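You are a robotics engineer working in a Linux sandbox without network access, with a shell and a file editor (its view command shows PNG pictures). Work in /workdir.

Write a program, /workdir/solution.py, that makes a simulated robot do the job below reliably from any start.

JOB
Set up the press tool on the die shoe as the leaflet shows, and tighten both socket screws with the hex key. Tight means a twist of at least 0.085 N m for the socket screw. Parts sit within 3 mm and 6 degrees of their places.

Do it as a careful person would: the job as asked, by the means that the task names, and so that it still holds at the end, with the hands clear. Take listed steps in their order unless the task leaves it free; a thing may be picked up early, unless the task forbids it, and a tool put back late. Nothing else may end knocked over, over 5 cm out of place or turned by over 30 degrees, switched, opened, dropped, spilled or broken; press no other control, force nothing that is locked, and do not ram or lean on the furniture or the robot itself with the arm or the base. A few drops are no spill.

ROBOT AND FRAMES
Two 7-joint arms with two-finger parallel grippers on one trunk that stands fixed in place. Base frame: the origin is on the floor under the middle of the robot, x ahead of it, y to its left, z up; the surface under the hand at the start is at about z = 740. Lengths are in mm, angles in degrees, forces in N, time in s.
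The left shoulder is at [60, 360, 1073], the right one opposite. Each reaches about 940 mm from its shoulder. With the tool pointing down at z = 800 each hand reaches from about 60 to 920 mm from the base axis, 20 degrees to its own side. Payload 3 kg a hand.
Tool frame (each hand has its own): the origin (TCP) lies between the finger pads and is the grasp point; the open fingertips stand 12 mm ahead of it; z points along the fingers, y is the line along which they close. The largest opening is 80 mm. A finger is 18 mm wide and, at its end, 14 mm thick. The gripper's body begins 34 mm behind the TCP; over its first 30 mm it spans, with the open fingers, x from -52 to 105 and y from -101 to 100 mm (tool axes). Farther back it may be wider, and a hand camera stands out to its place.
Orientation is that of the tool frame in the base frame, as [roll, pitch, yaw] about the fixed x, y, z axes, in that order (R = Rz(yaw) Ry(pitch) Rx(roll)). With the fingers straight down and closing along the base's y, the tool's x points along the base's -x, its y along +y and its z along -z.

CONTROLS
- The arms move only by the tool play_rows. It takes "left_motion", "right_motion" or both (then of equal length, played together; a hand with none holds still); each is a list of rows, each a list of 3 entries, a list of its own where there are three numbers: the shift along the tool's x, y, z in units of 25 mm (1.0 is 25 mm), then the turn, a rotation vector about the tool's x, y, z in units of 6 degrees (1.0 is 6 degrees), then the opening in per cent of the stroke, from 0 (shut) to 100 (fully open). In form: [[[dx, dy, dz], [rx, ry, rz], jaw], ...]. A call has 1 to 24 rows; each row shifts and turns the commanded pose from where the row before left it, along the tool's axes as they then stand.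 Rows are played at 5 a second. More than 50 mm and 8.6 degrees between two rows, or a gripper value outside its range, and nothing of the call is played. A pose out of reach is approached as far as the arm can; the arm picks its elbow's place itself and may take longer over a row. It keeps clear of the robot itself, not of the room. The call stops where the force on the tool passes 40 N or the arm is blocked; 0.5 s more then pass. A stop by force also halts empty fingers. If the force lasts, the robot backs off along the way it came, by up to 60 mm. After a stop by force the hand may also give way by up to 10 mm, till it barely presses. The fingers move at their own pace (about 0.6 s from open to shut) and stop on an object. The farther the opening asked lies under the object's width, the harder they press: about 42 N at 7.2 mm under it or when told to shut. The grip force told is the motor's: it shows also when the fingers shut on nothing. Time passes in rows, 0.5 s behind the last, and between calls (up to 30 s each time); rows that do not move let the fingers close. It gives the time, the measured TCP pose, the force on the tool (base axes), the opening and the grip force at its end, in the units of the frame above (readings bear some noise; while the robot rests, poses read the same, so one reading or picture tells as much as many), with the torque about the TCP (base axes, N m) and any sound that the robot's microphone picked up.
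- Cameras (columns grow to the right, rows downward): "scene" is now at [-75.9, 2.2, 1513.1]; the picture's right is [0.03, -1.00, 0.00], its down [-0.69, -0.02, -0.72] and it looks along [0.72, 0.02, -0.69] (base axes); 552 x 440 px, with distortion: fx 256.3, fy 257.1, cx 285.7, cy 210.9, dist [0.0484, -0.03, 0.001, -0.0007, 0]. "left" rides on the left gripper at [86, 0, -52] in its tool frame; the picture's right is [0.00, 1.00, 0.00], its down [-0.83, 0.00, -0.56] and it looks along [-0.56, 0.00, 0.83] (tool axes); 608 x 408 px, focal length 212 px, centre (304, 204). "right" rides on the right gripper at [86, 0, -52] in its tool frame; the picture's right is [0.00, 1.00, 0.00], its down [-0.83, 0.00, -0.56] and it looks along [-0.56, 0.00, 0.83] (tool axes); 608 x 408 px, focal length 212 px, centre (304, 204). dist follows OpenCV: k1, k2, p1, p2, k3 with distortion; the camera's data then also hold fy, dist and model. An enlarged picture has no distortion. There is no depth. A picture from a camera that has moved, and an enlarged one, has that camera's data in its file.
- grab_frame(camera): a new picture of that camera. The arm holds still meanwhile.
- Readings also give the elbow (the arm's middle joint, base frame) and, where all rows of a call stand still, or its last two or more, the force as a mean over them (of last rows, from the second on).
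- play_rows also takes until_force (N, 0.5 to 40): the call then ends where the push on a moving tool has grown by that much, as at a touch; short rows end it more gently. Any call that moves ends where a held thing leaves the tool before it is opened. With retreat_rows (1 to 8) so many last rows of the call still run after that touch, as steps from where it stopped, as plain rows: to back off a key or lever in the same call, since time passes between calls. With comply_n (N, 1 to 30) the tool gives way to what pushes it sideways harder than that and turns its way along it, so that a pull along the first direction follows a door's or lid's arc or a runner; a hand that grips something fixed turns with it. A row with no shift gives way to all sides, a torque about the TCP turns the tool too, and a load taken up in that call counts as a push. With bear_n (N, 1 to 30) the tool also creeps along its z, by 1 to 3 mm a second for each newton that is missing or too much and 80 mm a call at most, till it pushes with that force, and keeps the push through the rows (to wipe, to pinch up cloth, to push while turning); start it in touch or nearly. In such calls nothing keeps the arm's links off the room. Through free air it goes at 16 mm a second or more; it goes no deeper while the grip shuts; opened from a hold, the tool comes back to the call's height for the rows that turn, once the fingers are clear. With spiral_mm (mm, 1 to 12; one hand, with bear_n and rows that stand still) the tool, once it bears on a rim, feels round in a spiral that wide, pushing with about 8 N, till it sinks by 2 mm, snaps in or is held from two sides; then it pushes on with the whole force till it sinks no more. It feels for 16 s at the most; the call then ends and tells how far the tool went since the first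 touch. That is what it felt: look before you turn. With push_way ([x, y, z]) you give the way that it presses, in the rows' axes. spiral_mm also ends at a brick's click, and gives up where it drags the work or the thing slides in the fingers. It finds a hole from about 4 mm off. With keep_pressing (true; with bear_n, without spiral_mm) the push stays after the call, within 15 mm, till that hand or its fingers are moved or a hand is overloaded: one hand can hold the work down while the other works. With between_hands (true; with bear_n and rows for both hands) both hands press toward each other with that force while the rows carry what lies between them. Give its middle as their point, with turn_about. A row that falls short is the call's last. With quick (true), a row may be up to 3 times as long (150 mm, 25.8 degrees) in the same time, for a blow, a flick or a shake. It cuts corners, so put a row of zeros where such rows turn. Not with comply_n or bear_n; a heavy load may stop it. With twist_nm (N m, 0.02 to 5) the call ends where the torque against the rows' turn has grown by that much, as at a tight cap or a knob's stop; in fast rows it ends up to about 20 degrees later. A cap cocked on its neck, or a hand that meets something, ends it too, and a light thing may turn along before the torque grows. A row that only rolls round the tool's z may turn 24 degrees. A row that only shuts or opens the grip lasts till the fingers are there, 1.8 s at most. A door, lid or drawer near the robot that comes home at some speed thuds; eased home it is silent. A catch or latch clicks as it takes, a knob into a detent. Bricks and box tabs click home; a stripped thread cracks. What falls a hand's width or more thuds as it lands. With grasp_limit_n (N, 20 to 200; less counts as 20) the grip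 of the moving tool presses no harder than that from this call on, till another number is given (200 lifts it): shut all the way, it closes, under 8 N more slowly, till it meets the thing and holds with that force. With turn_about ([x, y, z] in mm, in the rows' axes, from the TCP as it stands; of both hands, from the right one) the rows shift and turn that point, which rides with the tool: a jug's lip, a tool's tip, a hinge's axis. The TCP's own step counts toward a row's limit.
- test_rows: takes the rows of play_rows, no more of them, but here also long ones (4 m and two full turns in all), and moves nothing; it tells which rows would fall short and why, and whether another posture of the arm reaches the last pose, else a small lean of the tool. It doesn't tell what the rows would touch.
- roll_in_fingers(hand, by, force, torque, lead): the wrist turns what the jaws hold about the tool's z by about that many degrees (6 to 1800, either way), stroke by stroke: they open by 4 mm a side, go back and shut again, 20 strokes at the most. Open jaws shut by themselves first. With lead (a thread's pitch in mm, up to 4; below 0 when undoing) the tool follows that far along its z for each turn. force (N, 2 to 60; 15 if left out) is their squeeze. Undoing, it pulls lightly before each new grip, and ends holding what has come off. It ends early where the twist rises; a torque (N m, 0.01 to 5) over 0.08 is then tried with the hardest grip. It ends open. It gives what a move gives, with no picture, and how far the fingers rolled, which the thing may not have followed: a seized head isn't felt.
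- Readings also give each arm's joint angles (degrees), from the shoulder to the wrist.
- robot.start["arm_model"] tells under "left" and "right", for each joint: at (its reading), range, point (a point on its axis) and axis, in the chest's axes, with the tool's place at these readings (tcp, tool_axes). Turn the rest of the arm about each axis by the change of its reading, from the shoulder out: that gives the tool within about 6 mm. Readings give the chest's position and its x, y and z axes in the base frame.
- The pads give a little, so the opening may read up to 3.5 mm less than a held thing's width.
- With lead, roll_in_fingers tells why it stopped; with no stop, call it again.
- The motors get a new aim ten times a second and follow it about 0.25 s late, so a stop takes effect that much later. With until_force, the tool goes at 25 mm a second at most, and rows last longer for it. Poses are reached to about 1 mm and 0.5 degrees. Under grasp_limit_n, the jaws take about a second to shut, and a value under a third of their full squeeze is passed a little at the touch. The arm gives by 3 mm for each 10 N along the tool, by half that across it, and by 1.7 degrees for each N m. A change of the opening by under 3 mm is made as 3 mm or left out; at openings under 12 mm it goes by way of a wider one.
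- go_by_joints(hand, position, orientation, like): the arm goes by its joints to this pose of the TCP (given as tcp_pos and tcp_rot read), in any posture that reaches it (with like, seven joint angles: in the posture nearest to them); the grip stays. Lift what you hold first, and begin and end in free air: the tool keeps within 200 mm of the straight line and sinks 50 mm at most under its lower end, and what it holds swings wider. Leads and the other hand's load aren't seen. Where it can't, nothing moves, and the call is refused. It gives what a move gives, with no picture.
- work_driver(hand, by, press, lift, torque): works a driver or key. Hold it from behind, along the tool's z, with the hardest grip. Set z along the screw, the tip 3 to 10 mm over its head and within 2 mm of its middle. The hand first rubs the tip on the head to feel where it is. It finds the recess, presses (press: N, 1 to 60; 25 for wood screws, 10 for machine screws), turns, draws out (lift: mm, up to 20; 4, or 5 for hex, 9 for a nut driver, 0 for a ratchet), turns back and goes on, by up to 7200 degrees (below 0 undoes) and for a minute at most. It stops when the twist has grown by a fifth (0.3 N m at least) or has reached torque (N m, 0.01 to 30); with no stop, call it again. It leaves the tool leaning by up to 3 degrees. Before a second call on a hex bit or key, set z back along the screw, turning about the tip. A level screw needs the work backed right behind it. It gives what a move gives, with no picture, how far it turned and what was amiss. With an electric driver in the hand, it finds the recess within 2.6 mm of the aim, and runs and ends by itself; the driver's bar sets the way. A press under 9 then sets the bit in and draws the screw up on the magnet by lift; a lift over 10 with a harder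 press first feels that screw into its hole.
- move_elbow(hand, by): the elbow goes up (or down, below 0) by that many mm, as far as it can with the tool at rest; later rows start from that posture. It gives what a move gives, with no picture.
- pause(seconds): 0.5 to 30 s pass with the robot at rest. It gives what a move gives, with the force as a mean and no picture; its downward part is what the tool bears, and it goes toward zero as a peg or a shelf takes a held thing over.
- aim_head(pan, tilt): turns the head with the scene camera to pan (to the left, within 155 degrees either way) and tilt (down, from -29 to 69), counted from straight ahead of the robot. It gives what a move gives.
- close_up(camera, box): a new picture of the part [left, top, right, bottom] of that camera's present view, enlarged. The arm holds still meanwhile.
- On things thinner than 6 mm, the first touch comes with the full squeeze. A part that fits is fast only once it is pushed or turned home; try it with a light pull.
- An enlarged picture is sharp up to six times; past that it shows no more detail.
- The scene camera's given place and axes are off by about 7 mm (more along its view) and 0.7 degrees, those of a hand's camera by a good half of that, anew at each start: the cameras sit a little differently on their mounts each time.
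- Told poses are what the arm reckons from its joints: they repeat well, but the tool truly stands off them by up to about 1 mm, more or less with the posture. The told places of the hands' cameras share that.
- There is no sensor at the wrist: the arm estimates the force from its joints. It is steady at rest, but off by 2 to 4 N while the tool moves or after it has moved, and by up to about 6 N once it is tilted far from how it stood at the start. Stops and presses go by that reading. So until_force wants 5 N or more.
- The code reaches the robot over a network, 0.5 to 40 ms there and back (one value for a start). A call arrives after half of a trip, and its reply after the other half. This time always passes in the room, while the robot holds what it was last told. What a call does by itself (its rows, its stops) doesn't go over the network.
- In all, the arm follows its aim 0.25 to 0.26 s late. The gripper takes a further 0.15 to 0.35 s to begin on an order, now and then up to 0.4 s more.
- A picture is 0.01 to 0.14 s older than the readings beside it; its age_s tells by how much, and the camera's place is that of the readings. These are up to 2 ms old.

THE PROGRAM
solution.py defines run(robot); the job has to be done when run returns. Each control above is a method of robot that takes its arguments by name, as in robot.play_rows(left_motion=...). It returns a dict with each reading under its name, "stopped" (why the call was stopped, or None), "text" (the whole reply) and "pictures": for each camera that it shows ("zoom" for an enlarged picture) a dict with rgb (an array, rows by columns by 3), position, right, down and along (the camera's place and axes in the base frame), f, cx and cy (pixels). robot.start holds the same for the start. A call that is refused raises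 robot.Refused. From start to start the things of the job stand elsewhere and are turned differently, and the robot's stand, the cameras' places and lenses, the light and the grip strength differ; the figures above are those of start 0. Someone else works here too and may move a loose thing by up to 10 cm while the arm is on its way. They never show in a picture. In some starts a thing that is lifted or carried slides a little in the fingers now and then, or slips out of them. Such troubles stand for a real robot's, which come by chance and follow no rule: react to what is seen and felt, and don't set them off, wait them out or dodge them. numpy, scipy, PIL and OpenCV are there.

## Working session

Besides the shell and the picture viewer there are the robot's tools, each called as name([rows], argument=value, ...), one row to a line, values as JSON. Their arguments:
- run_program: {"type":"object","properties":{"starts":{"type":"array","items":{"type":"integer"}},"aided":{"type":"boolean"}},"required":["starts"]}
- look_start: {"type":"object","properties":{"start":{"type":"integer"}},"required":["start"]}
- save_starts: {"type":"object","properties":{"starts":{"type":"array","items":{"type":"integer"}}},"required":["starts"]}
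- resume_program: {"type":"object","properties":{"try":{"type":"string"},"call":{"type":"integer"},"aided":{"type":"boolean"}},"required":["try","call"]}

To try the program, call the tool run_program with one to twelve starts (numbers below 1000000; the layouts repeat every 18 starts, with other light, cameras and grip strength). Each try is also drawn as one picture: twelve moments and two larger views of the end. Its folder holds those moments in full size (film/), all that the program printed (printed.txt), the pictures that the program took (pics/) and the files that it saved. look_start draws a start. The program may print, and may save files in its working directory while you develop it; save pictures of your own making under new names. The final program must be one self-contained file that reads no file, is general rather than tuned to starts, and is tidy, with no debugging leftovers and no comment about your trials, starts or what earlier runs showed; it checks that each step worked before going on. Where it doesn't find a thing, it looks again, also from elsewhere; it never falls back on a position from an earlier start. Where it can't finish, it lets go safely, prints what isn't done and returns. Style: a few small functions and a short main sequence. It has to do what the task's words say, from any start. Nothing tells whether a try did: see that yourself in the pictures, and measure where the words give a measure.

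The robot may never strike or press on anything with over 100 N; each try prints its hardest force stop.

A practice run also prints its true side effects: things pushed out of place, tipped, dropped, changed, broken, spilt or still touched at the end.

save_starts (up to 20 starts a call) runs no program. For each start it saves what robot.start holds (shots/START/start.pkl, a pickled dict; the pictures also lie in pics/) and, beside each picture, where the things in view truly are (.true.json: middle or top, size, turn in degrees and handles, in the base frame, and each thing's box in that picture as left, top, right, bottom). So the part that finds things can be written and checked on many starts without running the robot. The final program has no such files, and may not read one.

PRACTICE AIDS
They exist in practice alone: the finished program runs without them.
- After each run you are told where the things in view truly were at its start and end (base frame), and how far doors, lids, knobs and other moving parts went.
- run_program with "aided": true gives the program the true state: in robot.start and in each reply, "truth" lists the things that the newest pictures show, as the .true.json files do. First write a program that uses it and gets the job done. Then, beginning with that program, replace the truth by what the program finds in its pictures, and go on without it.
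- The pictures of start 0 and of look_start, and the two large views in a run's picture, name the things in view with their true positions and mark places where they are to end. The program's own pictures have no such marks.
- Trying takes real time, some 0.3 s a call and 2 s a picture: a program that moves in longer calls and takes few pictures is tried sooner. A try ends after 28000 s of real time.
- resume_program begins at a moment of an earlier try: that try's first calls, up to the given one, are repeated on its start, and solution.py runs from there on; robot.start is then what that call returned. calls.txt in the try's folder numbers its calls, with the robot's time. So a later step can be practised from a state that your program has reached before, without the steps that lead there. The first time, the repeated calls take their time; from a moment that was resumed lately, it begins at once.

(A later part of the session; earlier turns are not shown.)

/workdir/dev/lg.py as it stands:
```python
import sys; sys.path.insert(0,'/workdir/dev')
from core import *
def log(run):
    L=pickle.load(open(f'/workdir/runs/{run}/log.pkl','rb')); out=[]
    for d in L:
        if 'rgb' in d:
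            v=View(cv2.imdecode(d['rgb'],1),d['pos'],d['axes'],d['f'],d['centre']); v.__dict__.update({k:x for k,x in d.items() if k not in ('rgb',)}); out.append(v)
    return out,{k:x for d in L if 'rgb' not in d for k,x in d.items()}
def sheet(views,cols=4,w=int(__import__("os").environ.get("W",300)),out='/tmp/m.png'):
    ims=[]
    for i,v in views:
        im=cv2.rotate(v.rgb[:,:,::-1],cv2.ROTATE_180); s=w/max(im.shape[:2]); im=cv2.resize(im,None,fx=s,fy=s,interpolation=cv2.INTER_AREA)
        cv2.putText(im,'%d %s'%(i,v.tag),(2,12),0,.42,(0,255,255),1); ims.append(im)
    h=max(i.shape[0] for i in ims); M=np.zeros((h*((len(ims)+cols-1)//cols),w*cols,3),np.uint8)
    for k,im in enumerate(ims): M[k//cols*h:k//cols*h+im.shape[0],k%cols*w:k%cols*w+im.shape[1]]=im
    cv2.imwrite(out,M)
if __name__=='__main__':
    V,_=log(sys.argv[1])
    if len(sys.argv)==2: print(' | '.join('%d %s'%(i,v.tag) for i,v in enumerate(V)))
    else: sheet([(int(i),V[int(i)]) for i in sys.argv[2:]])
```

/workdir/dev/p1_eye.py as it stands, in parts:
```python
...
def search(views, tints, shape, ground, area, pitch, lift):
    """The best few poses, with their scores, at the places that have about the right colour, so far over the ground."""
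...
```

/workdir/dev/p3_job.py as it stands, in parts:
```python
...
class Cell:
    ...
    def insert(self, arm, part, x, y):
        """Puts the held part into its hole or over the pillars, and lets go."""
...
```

```bash
cd /workdir && grep -v " q \| TRUE in" runs/038_start3/log.txt | sed 's/np.float64//g' | cut -c1-230 | sed -n 151,200p; echo; grep -v " q \| TRUE in" runs/038_start4/log.txt | sed 's/np.float64//g' | cut -c1-200 | grep -v "in hand\|hole \| end \|short \|press"| head -110
```

```text
guide pillar: HARNESS drop; looking again
   648 placed [ 0.74  0.64 -2.16  0.    0.  ] 0.05
   657 survey [ 717.84 -171.3   791.  ] [([817.0, -308.0, 800.0, 0.0, 90.0], 0.48), ([711.0, -210.0, 774.0, 326.0, 3.0], 0.27), ([858.0, -57.0, 748.0, 90.0, -1.0], 0.21)] 20
   657 TRUTH {(710.0, -212.0, 772.0, -123.0, 90), (817.0, -308.0, 800.0, -90.0, 0)}
   661 inspect [ 816.81 -308.28  800.24    0.     90.  ] [('guide pillar', [816.9, -308.0, 800.5, 0.0, 90.0], 0.58)]
   661 grasp right [ 816.94 -307.98  849.47] 90 26
   663 short -0.5
   671 in hand [  0.     0.03 103.82] [ -0.     0.   103.82] [ 0. 90.] 0.35
   671 hole [-0.38 -0.04  0.33] 0.56
   674 tap [0. 0.] [ 0.29  0.35 -8.25]
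   675 end [  0.08  -0.16 -22.75] 1.6
   681 placed [-0.35 -0.34  0.21  0.    0.  ] 0.45
== 681 t 1523.4 ('guide pillar', 0, -58)
   686 inspect [ 710.87 -209.92  773.74  326.4     3.3 ] [('guide pillar', [708.3, -211.7, 768.8, 326.4, 5.8], 0.38)]
   686 grasp right [ 708.31 -211.72  777.83] 326.40065069431995 26
   688 short 0.1
   699 inspect [587.84 -29.71 928.     0.    90.  ] [('guide pillar', [588.4, -30.7, 924.8, 0.0, 90.0], 0.22)]
   699 grasp left [588.38 -30.74 973.8 ] -90.0 26
   701 short -0.1
   711 in hand [  0.     2.78 103.9 ] [ -0.   -0.  103.9] [ 0. 90.] 0.09
   711 hole [-0.71 -0.53  0.35] 0.61
   714 tap [0. 0.] [ 0.01 -0.24 -4.7 ]
   719 in hand [-8.89 -0.06 99.2 ] [-0.  -0.  99.2] [ 0. 90.] 0.72
   719 hole [-0.32 -0.33 -0.08] 0.65
   722 tap [0. 0.] [ 0.23 -1.6  -6.24]
   724 end [ 0.79 -1.61 -6.44] 17.5
   731 placed [-1.47  3.13  8.67  0.    0.  ] 0.09
   743 survey [717.84 -78.2  791.  ] [([858.0, -57.0, 748.0, 270.0, 0.0], 0.21), ([897.0, 49.0, 784.0, 56.0, -38.0], 0.21)] 18
   743 TRUTH {(738.0, 28.0, 800.0, -91.0, 0), (737.0, -81.0, 816.0, -32.0, 173)}
   745 SHORT , approached as far as the arm can: row 14 (row 14: the arm is stretched; short by 4.0 mm and 3.0 degrees)
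   746 SHORT , approached as far as the arm can: row 2 (row 2: the arm is stretched; short by 7.0 mm and 6.0 degrees)
   747 SHORT , approached as far as the arm can: row 1 (row 1: the arm is stretched; short by 5.0 mm and 3.0 degrees)
guide pillar: the right arm did not get to [913. -56. 882.]; looking again
   748 SHORT , approached as far as the arm can: row 1 (row 1: the arm is stretched; short by 9.0 mm and 2.0 degrees)
   749 SHORT , approached as far as the arm can: row 1 (row 1: the arm is stretched; short by 7.0 mm and 2.0 degrees)
   750 SHORT , approached as far as the arm can: row 1 (row 1: the arm is stretched; short by 6.0 mm and 1.0 degrees)
   754 placed [2.11 2.88 7.72 0.   0.  ] 0.11
   762 survey [717.84 -59.5  791.  ] [([897.0, 49.0, 784.0, 56.0, -38.0], 0.21), ([737.0, -87.0, 820.0, 0.0, 90.0], 0.2)] 15
   762 TRUTH {(738.0, 28.0, 800.0, -91.0, 0), (737.0, -81.0, 816.0, -32.0, 173)}
   768 SHORT , approached as far as the arm can: row 2 (row 2: the arm is stretched; short by 11.0 mm and 2.0 degrees)
   769 SHORT , approached as far as the arm can: row 1 (row 1: the arm is stretched; short by 10.0 mm and 2.0 degrees)
   770 SHORT , approached as far as the arm can: row 1 (row 1: the arm is stretched; short by 21.0 mm and 4.0 degrees)
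guide pillar: the left arm did not get to [897.  49. 883.]; looking again
   772 SHORT , approached as far as the arm can: row 1 (row 1: the arm is stretched; short by 5.0 mm and 1.0 degrees)
   778 placed [ 1.62  1.86 -0.94  0.    0.  ] 0.09
   786 survey [718.19  59.4  791.  ] [([737.0, -87.0, 820.0, 0.0, 90.0], 0.2), ([641.0, 176.0, 755.0, 269.0, -4.0], 0.33), ([893.0, -56.0, 746.0, 266.0, 4.0], 0.27), ([687.0, -51.0, 771.0, 90.0, 1.0], 0.22)] 16
   786 TRUTH {(738.0, 28.0, 800.0, -91.0, 0), (737.0, -81.0, 816.0, -32.0, 173)}
   791 inspect [641.28 175.7  754.52 268.55  -4.01] [('guide pillar', [644.3, 172.3, 752.9, 269.4, -7.7], 0.16)]
   794 SHORT , approached as far as the arm can: row 22 (row 22: the arm is stretched; short by 10.0 mm and 2.0 degrees)
   795 SHORT , approached as far as the arm can: row 1 (row 1: the arm is stretched; short by 17.0 mm and 4.0 degrees)

   3 shoe [584.88 -77.51 768.    89.91   0.  ] 0.5558524461662244
   16 cal left [  1.69  -2.66  -3.75   0.33  -0.08   0.01 587.97 -79.8  768.    89.97] 0.04788441410281835
   30 cal right [ -1.56  -2.96  -0.85  -0.13   0.11   0.04 587.76 -80.07 768.    89.91] 0.0325325520670866
== 30 t 50.8 ('small die button', 0, 26)
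   41 survey [ 549.38 -315.01  791.  ] None 16
   47 inspect [ 583.29 -240.79  778.24    0.     90.  ] [('small die button', [583.6, -240.8, 777.6, 0.0, 90.0], 0.67)]
   47 grasp right [ 583.57 -240.77  794.05] 95 31.0
   53 DROP [ 584.84 -153.73  813.35]
small die button: HARNESS drop; looking again
   59 placed [-3.29  0.61 -5.27  0.    0.  ] 0.26
   67 survey [ 567.76 -153.7   791.  ] [([550.0, -386.0, 778.0, 0.0, 90.0], 0.47), ([569.0, -152.0, 775.0, 314.0, 3.0], 0.33)] 19
   67 TRUTH {(570.0, -151.0, 777.0, -139.0, 90), (550.0, -386.0, 778.0, -50.0, 0)}
   72 inspect [ 568.92 -151.68  775.26  313.7     2.61] [('small die button', [569.6, -151.5, 774.8, 310.1, 1.5], 0.41)]
   72 grasp right [ 572.62 -148.89  780.87] 400.1435986816195 38
   80 set down [453.2  -79.51 738.11]
   91 survey [453.2  -79.51 791.  ] [([550.0, -386.0, 778.0, 0.0, 90.0], 0.47), ([453.0, -78.0, 748.0, 181.0, -2.0], 0.42), ([586.0, -83.0, 773.0, 131.0, 0.0], 0.21)] 20
   91 TRUTH {(453.0, -78.0, 749.0, -89.0, 90), (550.0, -386.0, 778.0, -50.0, 0)}
   96 inspect [452.77 -77.86 748.28 180.84  -2.09] [('small die button', [452.9, -77.9, 748.0, 360.5, 0.4], 0.51)]
   96 grasp right [446.44 -77.94 752.7 ] 360.5124047454518 31.0
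   113 inspect [437.76 -79.83 928.     0.    90.  ] [('small die button', [438.4, -79.8, 929.3, 0.0, 90.0], 0.43)]
   113 grasp left [438.37 -79.78 945.82] -90.0 31.0
   129 tap [0. 0.] [ 0.43 -0.26 -7.58]
   136 placed [-0.66 -0.38  0.97  0.    0.  ] 0.58
== 136 t 268.2 ('small die button', 0, -26)
   143 inspect [ 549.94 -386.39  777.61    0.     90.  ] [('small die button', [550.1, -386.9, 778.7, 0.0, 90.0], 0.71)]
   143 grasp right [ 550.14 -386.9   795.18] 100 31.0
   149 DROP [ 564.33 -281.73  814.18]
small die button: HARNESS drop; looking again
   155 placed [-3.66  0.48 -4.69  0.    0.  ] 0.28
   163 survey [ 564.4 -281.6  791. ] [([586.0, -83.0, 773.0, 131.0, 0.0], 0.21), ([565.0, -338.0, 775.0, 282.0, 4.0], 0.41)] 17
   163 TRUTH {(566.0, -338.0, 775.0, 12.0, 90), (588.0, -54.0, 766.0, 62.0, 180)}
   169 inspect [ 564.91 -338.1   774.66  282.43    4.26] [('small die button', [565.4, -338.3, 773.4, 280.3, 2.9], 0.46)]
   169 grasp right [ 561.44 -339.05  779.03] 370.318298420665 38
   177 set down [453.32 -79.8  738.89]
   188 survey [453.32 -79.8  791.  ] [([453.0, -83.0, 748.0, 180.0, -2.0], 0.37), ([342.0, -71.0, 746.0, -0.0, 2.0], 0.23)] 17
   188 TRUTH {(454.0, -83.0, 749.0, 91.0, 90), (588.0, -54.0, 766.0, 62.0, 180)}
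   193 inspect [452.84 -83.38 748.34 180.04  -1.58] [('small die button', [453.3, -83.2, 748.3, 182.1, 3.1], 0.5)]
   193 grasp right [459.75 -83.   752.7 ] 182.06634492890265 31.0
   206 inspect [437.76 -79.83 928.     0.    90.  ] [('small die button', [437.8, -79.3, 927.8, 0.0, 90.0], 0.35)]
   206 grasp left [437.8  -79.35 944.31] -90.0 31.0
   222 tap [0. 0.] [ 0.47  0.04 -6.47]
   230 placed [-0.02 -0.05  0.61  0.    0.  ] 0.63
== 230 t 451.6 ('large die button', 0, 0)
   237 inspect [ 442.9  -332.7   778.31    0.     90.  ] [('large die button', [443.4, -332.9, 778.0, 0.0, 90.0], 0.7)]
   237 grasp right [ 443.37 -332.87  794.46] 90 36
   243 DROP [ 515.83 -206.9   813.37]
large die button: HARNESS drop; looking again
   249 placed [-3.39 -0.9  -4.7   0.    0.  ] 0.20
   257 survey [ 515.9 -206.9  791. ] [([418.0, -191.0, 751.0, 135.0, -2.0], 0.51)] 17
   257 TRUTH {(419.0, -191.0, 751.0, 43.0, 90)}
   262 inspect [ 418.29 -190.56  751.42  134.8    -1.76] [('large die button', [418.6, -190.8, 751.2, 313.1, -0.0], 0.45)]
   262 grasp right [ 414.11 -186.05  754.16] 313.1447931810903 36
   281 inspect [437.76 -79.83 928.     0.    90.  ] [('large die button', [437.7, -78.1, 928.1, 0.0, 90.0], 0.53)]
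   281 grasp left [437.7  -78.05 944.62] -90.0 36
   297 tap [0. 0.] [ 0.11  0.11 -5.68]
   306 placed [-0.02 -0.04  6.26  0.    0.  ] 0.67
   318 placed [-0.46 -0.18  0.57  0.    0.  ] 0.69
== 318 t 610.6 ('gauge pin', 40, 45)
   325 inspect [ 510.22 -412.87  763.75    0.     90.  ] [('gauge pin', [510.8, -412.4, 763.6, 0.0, 90.0], 0.54), ('socket screw', [511.7, -412.6, 765.9, 0.0, 90.0], 0.23)]
   325 grasp right [ 510.79 -412.41  782.56] 90 22
   329 DROP [ 510.73 -412.2   773.56]
gauge pin: HARNESS drop; looking again
   336 placed [-0.64  0.06 -0.8   0.    0.  ] 0.07
   344 survey [ 510.6 -412.2  791. ] [([511.0, -413.0, 764.0, 0.0, 90.0], 0.52), ([433.0, -413.0, 764.0, 0.0, 90.0], 0.46), ([589.0, -413.0, 763.0, 0.0, 90.0], 0.46), ([388.0, -522.0, 743.0, 2.0, 5.0]
   344 TRUTH {(433.0, -413.0, 764.0, -90.0, 0), (511.0, -413.0, 764.0, -89.0, 0)}
   349 inspect [ 510.51 -412.98  763.82    0.     90.  ] [('gauge pin', [510.6, -412.7, 763.2, 0.0, 90.0], 0.6), ('socket screw', [509.8, -412.5, 765.2, 0.0, 90.0], 0.21)]
   349 grasp right [ 510.64 -412.65  782.23] 90 22
   363 tap [0. 0.] [ 0.68  0.59 -0.99]
   371 tap [0. 0.] [-0.06  0.6  -8.87]
   378 placed [-1.06 -0.31  0.77  0.    0.  ] 0.58
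== 378 t 706.6 ('gauge pin', 40, -45)
   383 inspect [ 432.65 -412.65  763.88    0.     90.  ] [('gauge pin', [432.6, -413.1, 764.2, 0.0, 90.0], 0.58), ('socket screw', [433.6, -413.3, 766.9, 0.0, 90.0], 0.19)]
   383 grasp right [ 432.61 -413.07  783.21] 90 22
   387 DROP [ 432.47 -412.8   773.31]
gauge pin: HARNESS drop; looking again
   393 placed [ 0.21 -0.1  -2.1   0.    0.  ] 0.06
   401 survey [ 432.4 -412.8  791. ] [([658.0, -523.0, 742.0, -5.0, -11.0], 0.25), ([694.0, -524.0, 741.0, 180.0, 0.0], 0.24), ([432.0, -413.0, 764.0, 0.0, 90.0], 0.49), ([523.0, -523.0, 740.0, 177.0,
   401 TRUTH {(433.0, -413.0, 764.0, -89.0, 0), (628.0, -35.0, 773.0, -89.0, 0)}
   401 unwind [  68.8  -62.7  -70.8  146.7  -59.4   76.7 -143.4]
   403 unwound [   6.1  -25.   -13.   146.6   -6.5   58.  -182.2]
   409 inspect [ 523.06 -523.33  740.23  177.06    7.93] [('gauge pin', [524.5, -522.7, 741.7, 360.1, 0.4], 0.21)]
   416 inspect [ 432.44 -412.81  763.52    0.     90.  ] [('gauge pin', [432.8, -412.3, 763.4, 0.0, 90.0], 0.54), ('socket screw', [431.9, -412.1, 765.3, 0.0, 90.0], 0.2)]
   416 grasp right [ 432.76 -412.26  782.42] 90 22
   429 tap [0. 0.] [ 0.57  0.4  -9.05]
   436 placed [-0.76 -0.17  0.93  0.    0.  ] 0.52
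== 436 t 810.4 ('guide pillar', 0, 58)
   440 inspect [ 666.92 -358.21  800.12    0.     90.  ] [('guide pillar', [666.8, -358.0, 799.9, 0.0, 90.0], 0.56)]
   440 grasp right [ 666.75 -357.97  848.93] 90 26
   445 DROP [ 665.98 -356.82  841.13]
guide pillar: HARNESS drop; looking again
   450 placed [ 0.59  0.08 -5.24  0.    0.  ] 0.06
   459 survey [ 567.76 -357.    791.  ] [([667.0, -303.0, 800.0, 0.0, 90.0], 0.54)] 15
   459 TRUTH {(867.0, -513.0, 746.0, -48.0, 90), (667.0, -303.0, 800.0, -90.0, 0)}
   463 inspect [ 666.88 -303.14  799.78    0.     90.  ] [('guide pillar', [666.8, -303.5, 800.3, 0.0, 90.0], 0.55)]
   463 grasp right [ 666.78 -303.48  849.34] 90 26
   476 tap [0. 0.] [-0.21  0.71 -8.6 ]
   483 placed [-0.09 -0.26  0.17  0.    0.  ] 0.49
== 483 t 883.0 ('guide pillar', 0, -58)
   491 survey [ 549.38 -315.01  791.  ] None 14
   491 unwind [  99.5  -41.1  -87.4  127.5  -47.    64.3 -142.4]
   493 unwound [   7.5   -4.4   -2.4  126.7   -0.3   57.3 -175.3]
   502 survey [ 549.38 -315.01  791.  ] [] 15
   502 TRUTH {(867.0, -513.0, 746.0, -48.0, 90), (588.0, -22.0, 800.0, -90.0, 0)}
   511 survey [549.76 -80.01 791.  ] [([723.0, -117.0, 806.0, 141.0, 47.0], 0.26)] 16
   511 TRUTH {(867.0, -513.0, 746.0, -48.0, 90), (588.0, -22.0, 800.0, -90.0, 0)}
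   517 inspect [ 722.94 -117.42  805.72  140.61   47.25] [('guide pillar', [725.8, -118.7, 808.5, 144.7, 53.4], 0.16)]
   527 survey [550.14 159.99 791.  ] [([728.0, 142.0, 743.0, 276.0, -4.0], 0.21), ([600.0, 30.0, 761.0, 182.0, -19.0], 0.2)] 20
   527 TRUTH {(867.0, -513.0, 746.0, -48.0, 90), (588.0, -22.0, 800.0, -90.0, 0)}
   528 STOP stopped in row 14 (left hand): the force on the tool passed its limit at 40 N (the readings are from after the stop); the commanded pose is now the me 
guide pillar: the left arm did not get to [783. 148. 882.]; looking again
```

```bash
cd /workdir && cat > dev/sh.py <<'E'
# sh.py RUN call... : the views whose call number lies in the given ranges a-b
import sys; sys.path.insert(0,'/workdir/dev')
import lg,os
V,_=lg.log(sys.argv[1]); R=[list(map(int,a.split('-'))) for a in sys.argv[2:]]
lg.sheet([(i,v) for i,v in enumerate(V) if any(r[0]<=int(v.tag.split()[0])<=r[-1] for r in R)],cols=int(os.environ.get('C',4)),w=int(os.environ.get('W',450)))
E
python3 dev/sh.py 038_start3 60-67 212-219 460-467
```

```text
(no output)
```

View /tmp/m.png

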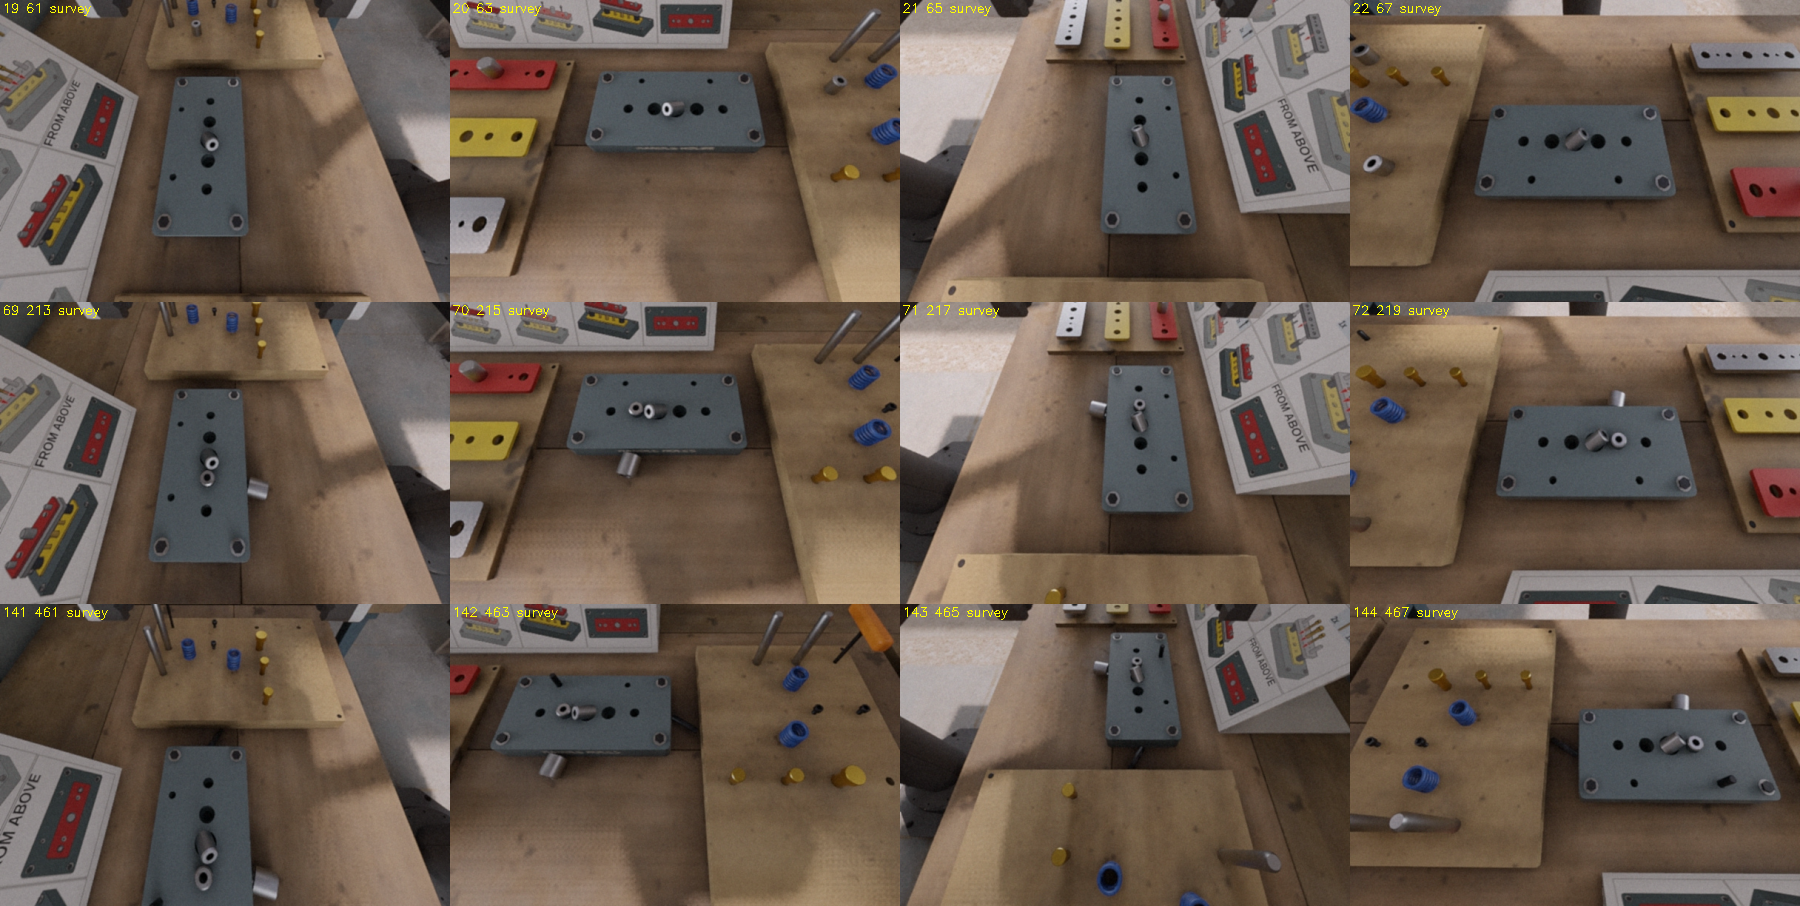

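```bash
cd /workdir && python3 - <<'E'
import glob,re,collections
D=collections.defaultdict(list)
for f in sorted(glob.glob('runs/036_*/log.txt')+glob.glob('runs/028_*/log.txt')):
    last=None
    for l in open(f):
        if 'grasp' in l: last=None
        m=re.search(r'TRUE in hand (.*) \[(.*)\] (\d+)',l)
        if m and last is None:
            v=[float(x) for x in m.group(2).split()]; last=1
            D[m.group(1)].append('%s:%.0f/%.1f'%(f[14:15],v[0],v[2]))
for k,v in D.items(): print(k,' '.join(sorted(v)))
E
sed -n '384,390p;413,417p' runs/036_start8/calls.txt | cut -c1-300; sed -n '293,298p' runs/036_start2/calls.txt | cut -c1-300
```

```text
small die button 2:-0/16.9 2:-0/17.9 2:0/16.2 3:-0/16.6 3:-1/15.7 3:-1/16.9 3:0/16.9 4:-0/15.9 4:-1/16.3 5:-0/17.2 5:-1/16.8 6:0/17.0 6:0/17.1 6:1/16.4 7:-0/17.5 7:-1/17.6 7:0/16.7 7:0/16.8 8:-0/15.8 8:0/16.2 9:1/17.4 9:1/17.7
large die button 2:-0/16.3 3:-1/17.0 4:-0/16.0 5:-0/16.7 6:-1/16.4 7:-1/16.9 8:0/16.9 9:1/16.7
gauge pin 2:-0/18.7 2:0/17.9 3:-0/19.4 3:0/19.0 4:-0/19.1 4:0/18.8 5:-0/19.3 5:1/18.8 6:0/18.3 6:0/20.3 7:0/18.6 7:1/18.4 8:-0/18.9 8:0/18.9 9:0/19.6 9:2/19.3
guide pillar 2:0/49.7 2:1/48.6 3:-0/48.3 3:-0/48.7 4:-1/49.3 4:1/48.8 5:0/49.0 5:1/49.2 6:0/49.0 6:1/49.1 7:-0/48.5 7:-0/49.7 8:-0/48.5 8:0/49.1 9:1/49.1 9:1/49.9
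die spring 3:-1/16.7 3:-1/17.0 4:-1/16.4 4:1/17.1 5:-1/16.5 5:-2/16.8 6:0/17.4 6:1/17.7 7:-0/17.8 7:0/18.5 8:0/17.4 8:1/16.9 9:-0/17.1 9:-0/17.9
small punch 3:-0/29.0 3:-0/30.0 4:-0/29.5 4:0/28.8 5:-1/30.6 5:0/29.0 6:-0/29.7 6:0/29.5 7:1/28.7 7:4/26.2 8:-1/32.0 8:0/29.2 8:3/28.2 9:0/29.4 9:1/29.5
large punch 3:-1/29.3 4:0/29.9 5:-0/29.9 6:-0/29.4 9:-0/30.0
shank plate 3:-0/40.8 3:11/116.7 4:-1/41.3 5:0/42.1 6:-0/42.5 6:9/116.7 9:1/42.7 9:10/117.1
socket screw 3:-0/19.4 4:-0/19.4 5:0/19.8 6:0/20.4 9:0/20.5
384 621.1 s close_up
385 622.2 s play_rows
386 624.5 s play_rows
387 625.7 s play_rows
388 627.0 s play_rows
389 628.2 s play_rows
390 629.5 s play_rows
413 673.5 s play_rows
414 675.8 s play_rows
415 677.3 s play_rows
416 679.3 s play_rows
417 680.5 s play_rows
293 474.7 s play_rows
294 477.0 s play_rows
295 478.6 s play_rows
296 479.7 s play_rows
297 481.5 s play_rows
298 482.8 s play_rows
```

```bash
cd /workdir
python3 - <<'E'
import sys; sys.path.insert(0,'dev')
import lg
V,_=lg.log('038_start3'); W,_=lg.log('038_start4')
f=lambda V,*R:[(i,v) for i,v in enumerate(V) if any(a<=int(v.tag.split()[0])<=b for a,b in R)]
lg.sheet(f(V,(682,686),(690,699),(480,485),(383,388))+f(W,(92,96),(189,193)),cols=4,w=450)
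E
```

```text
(no output)
```

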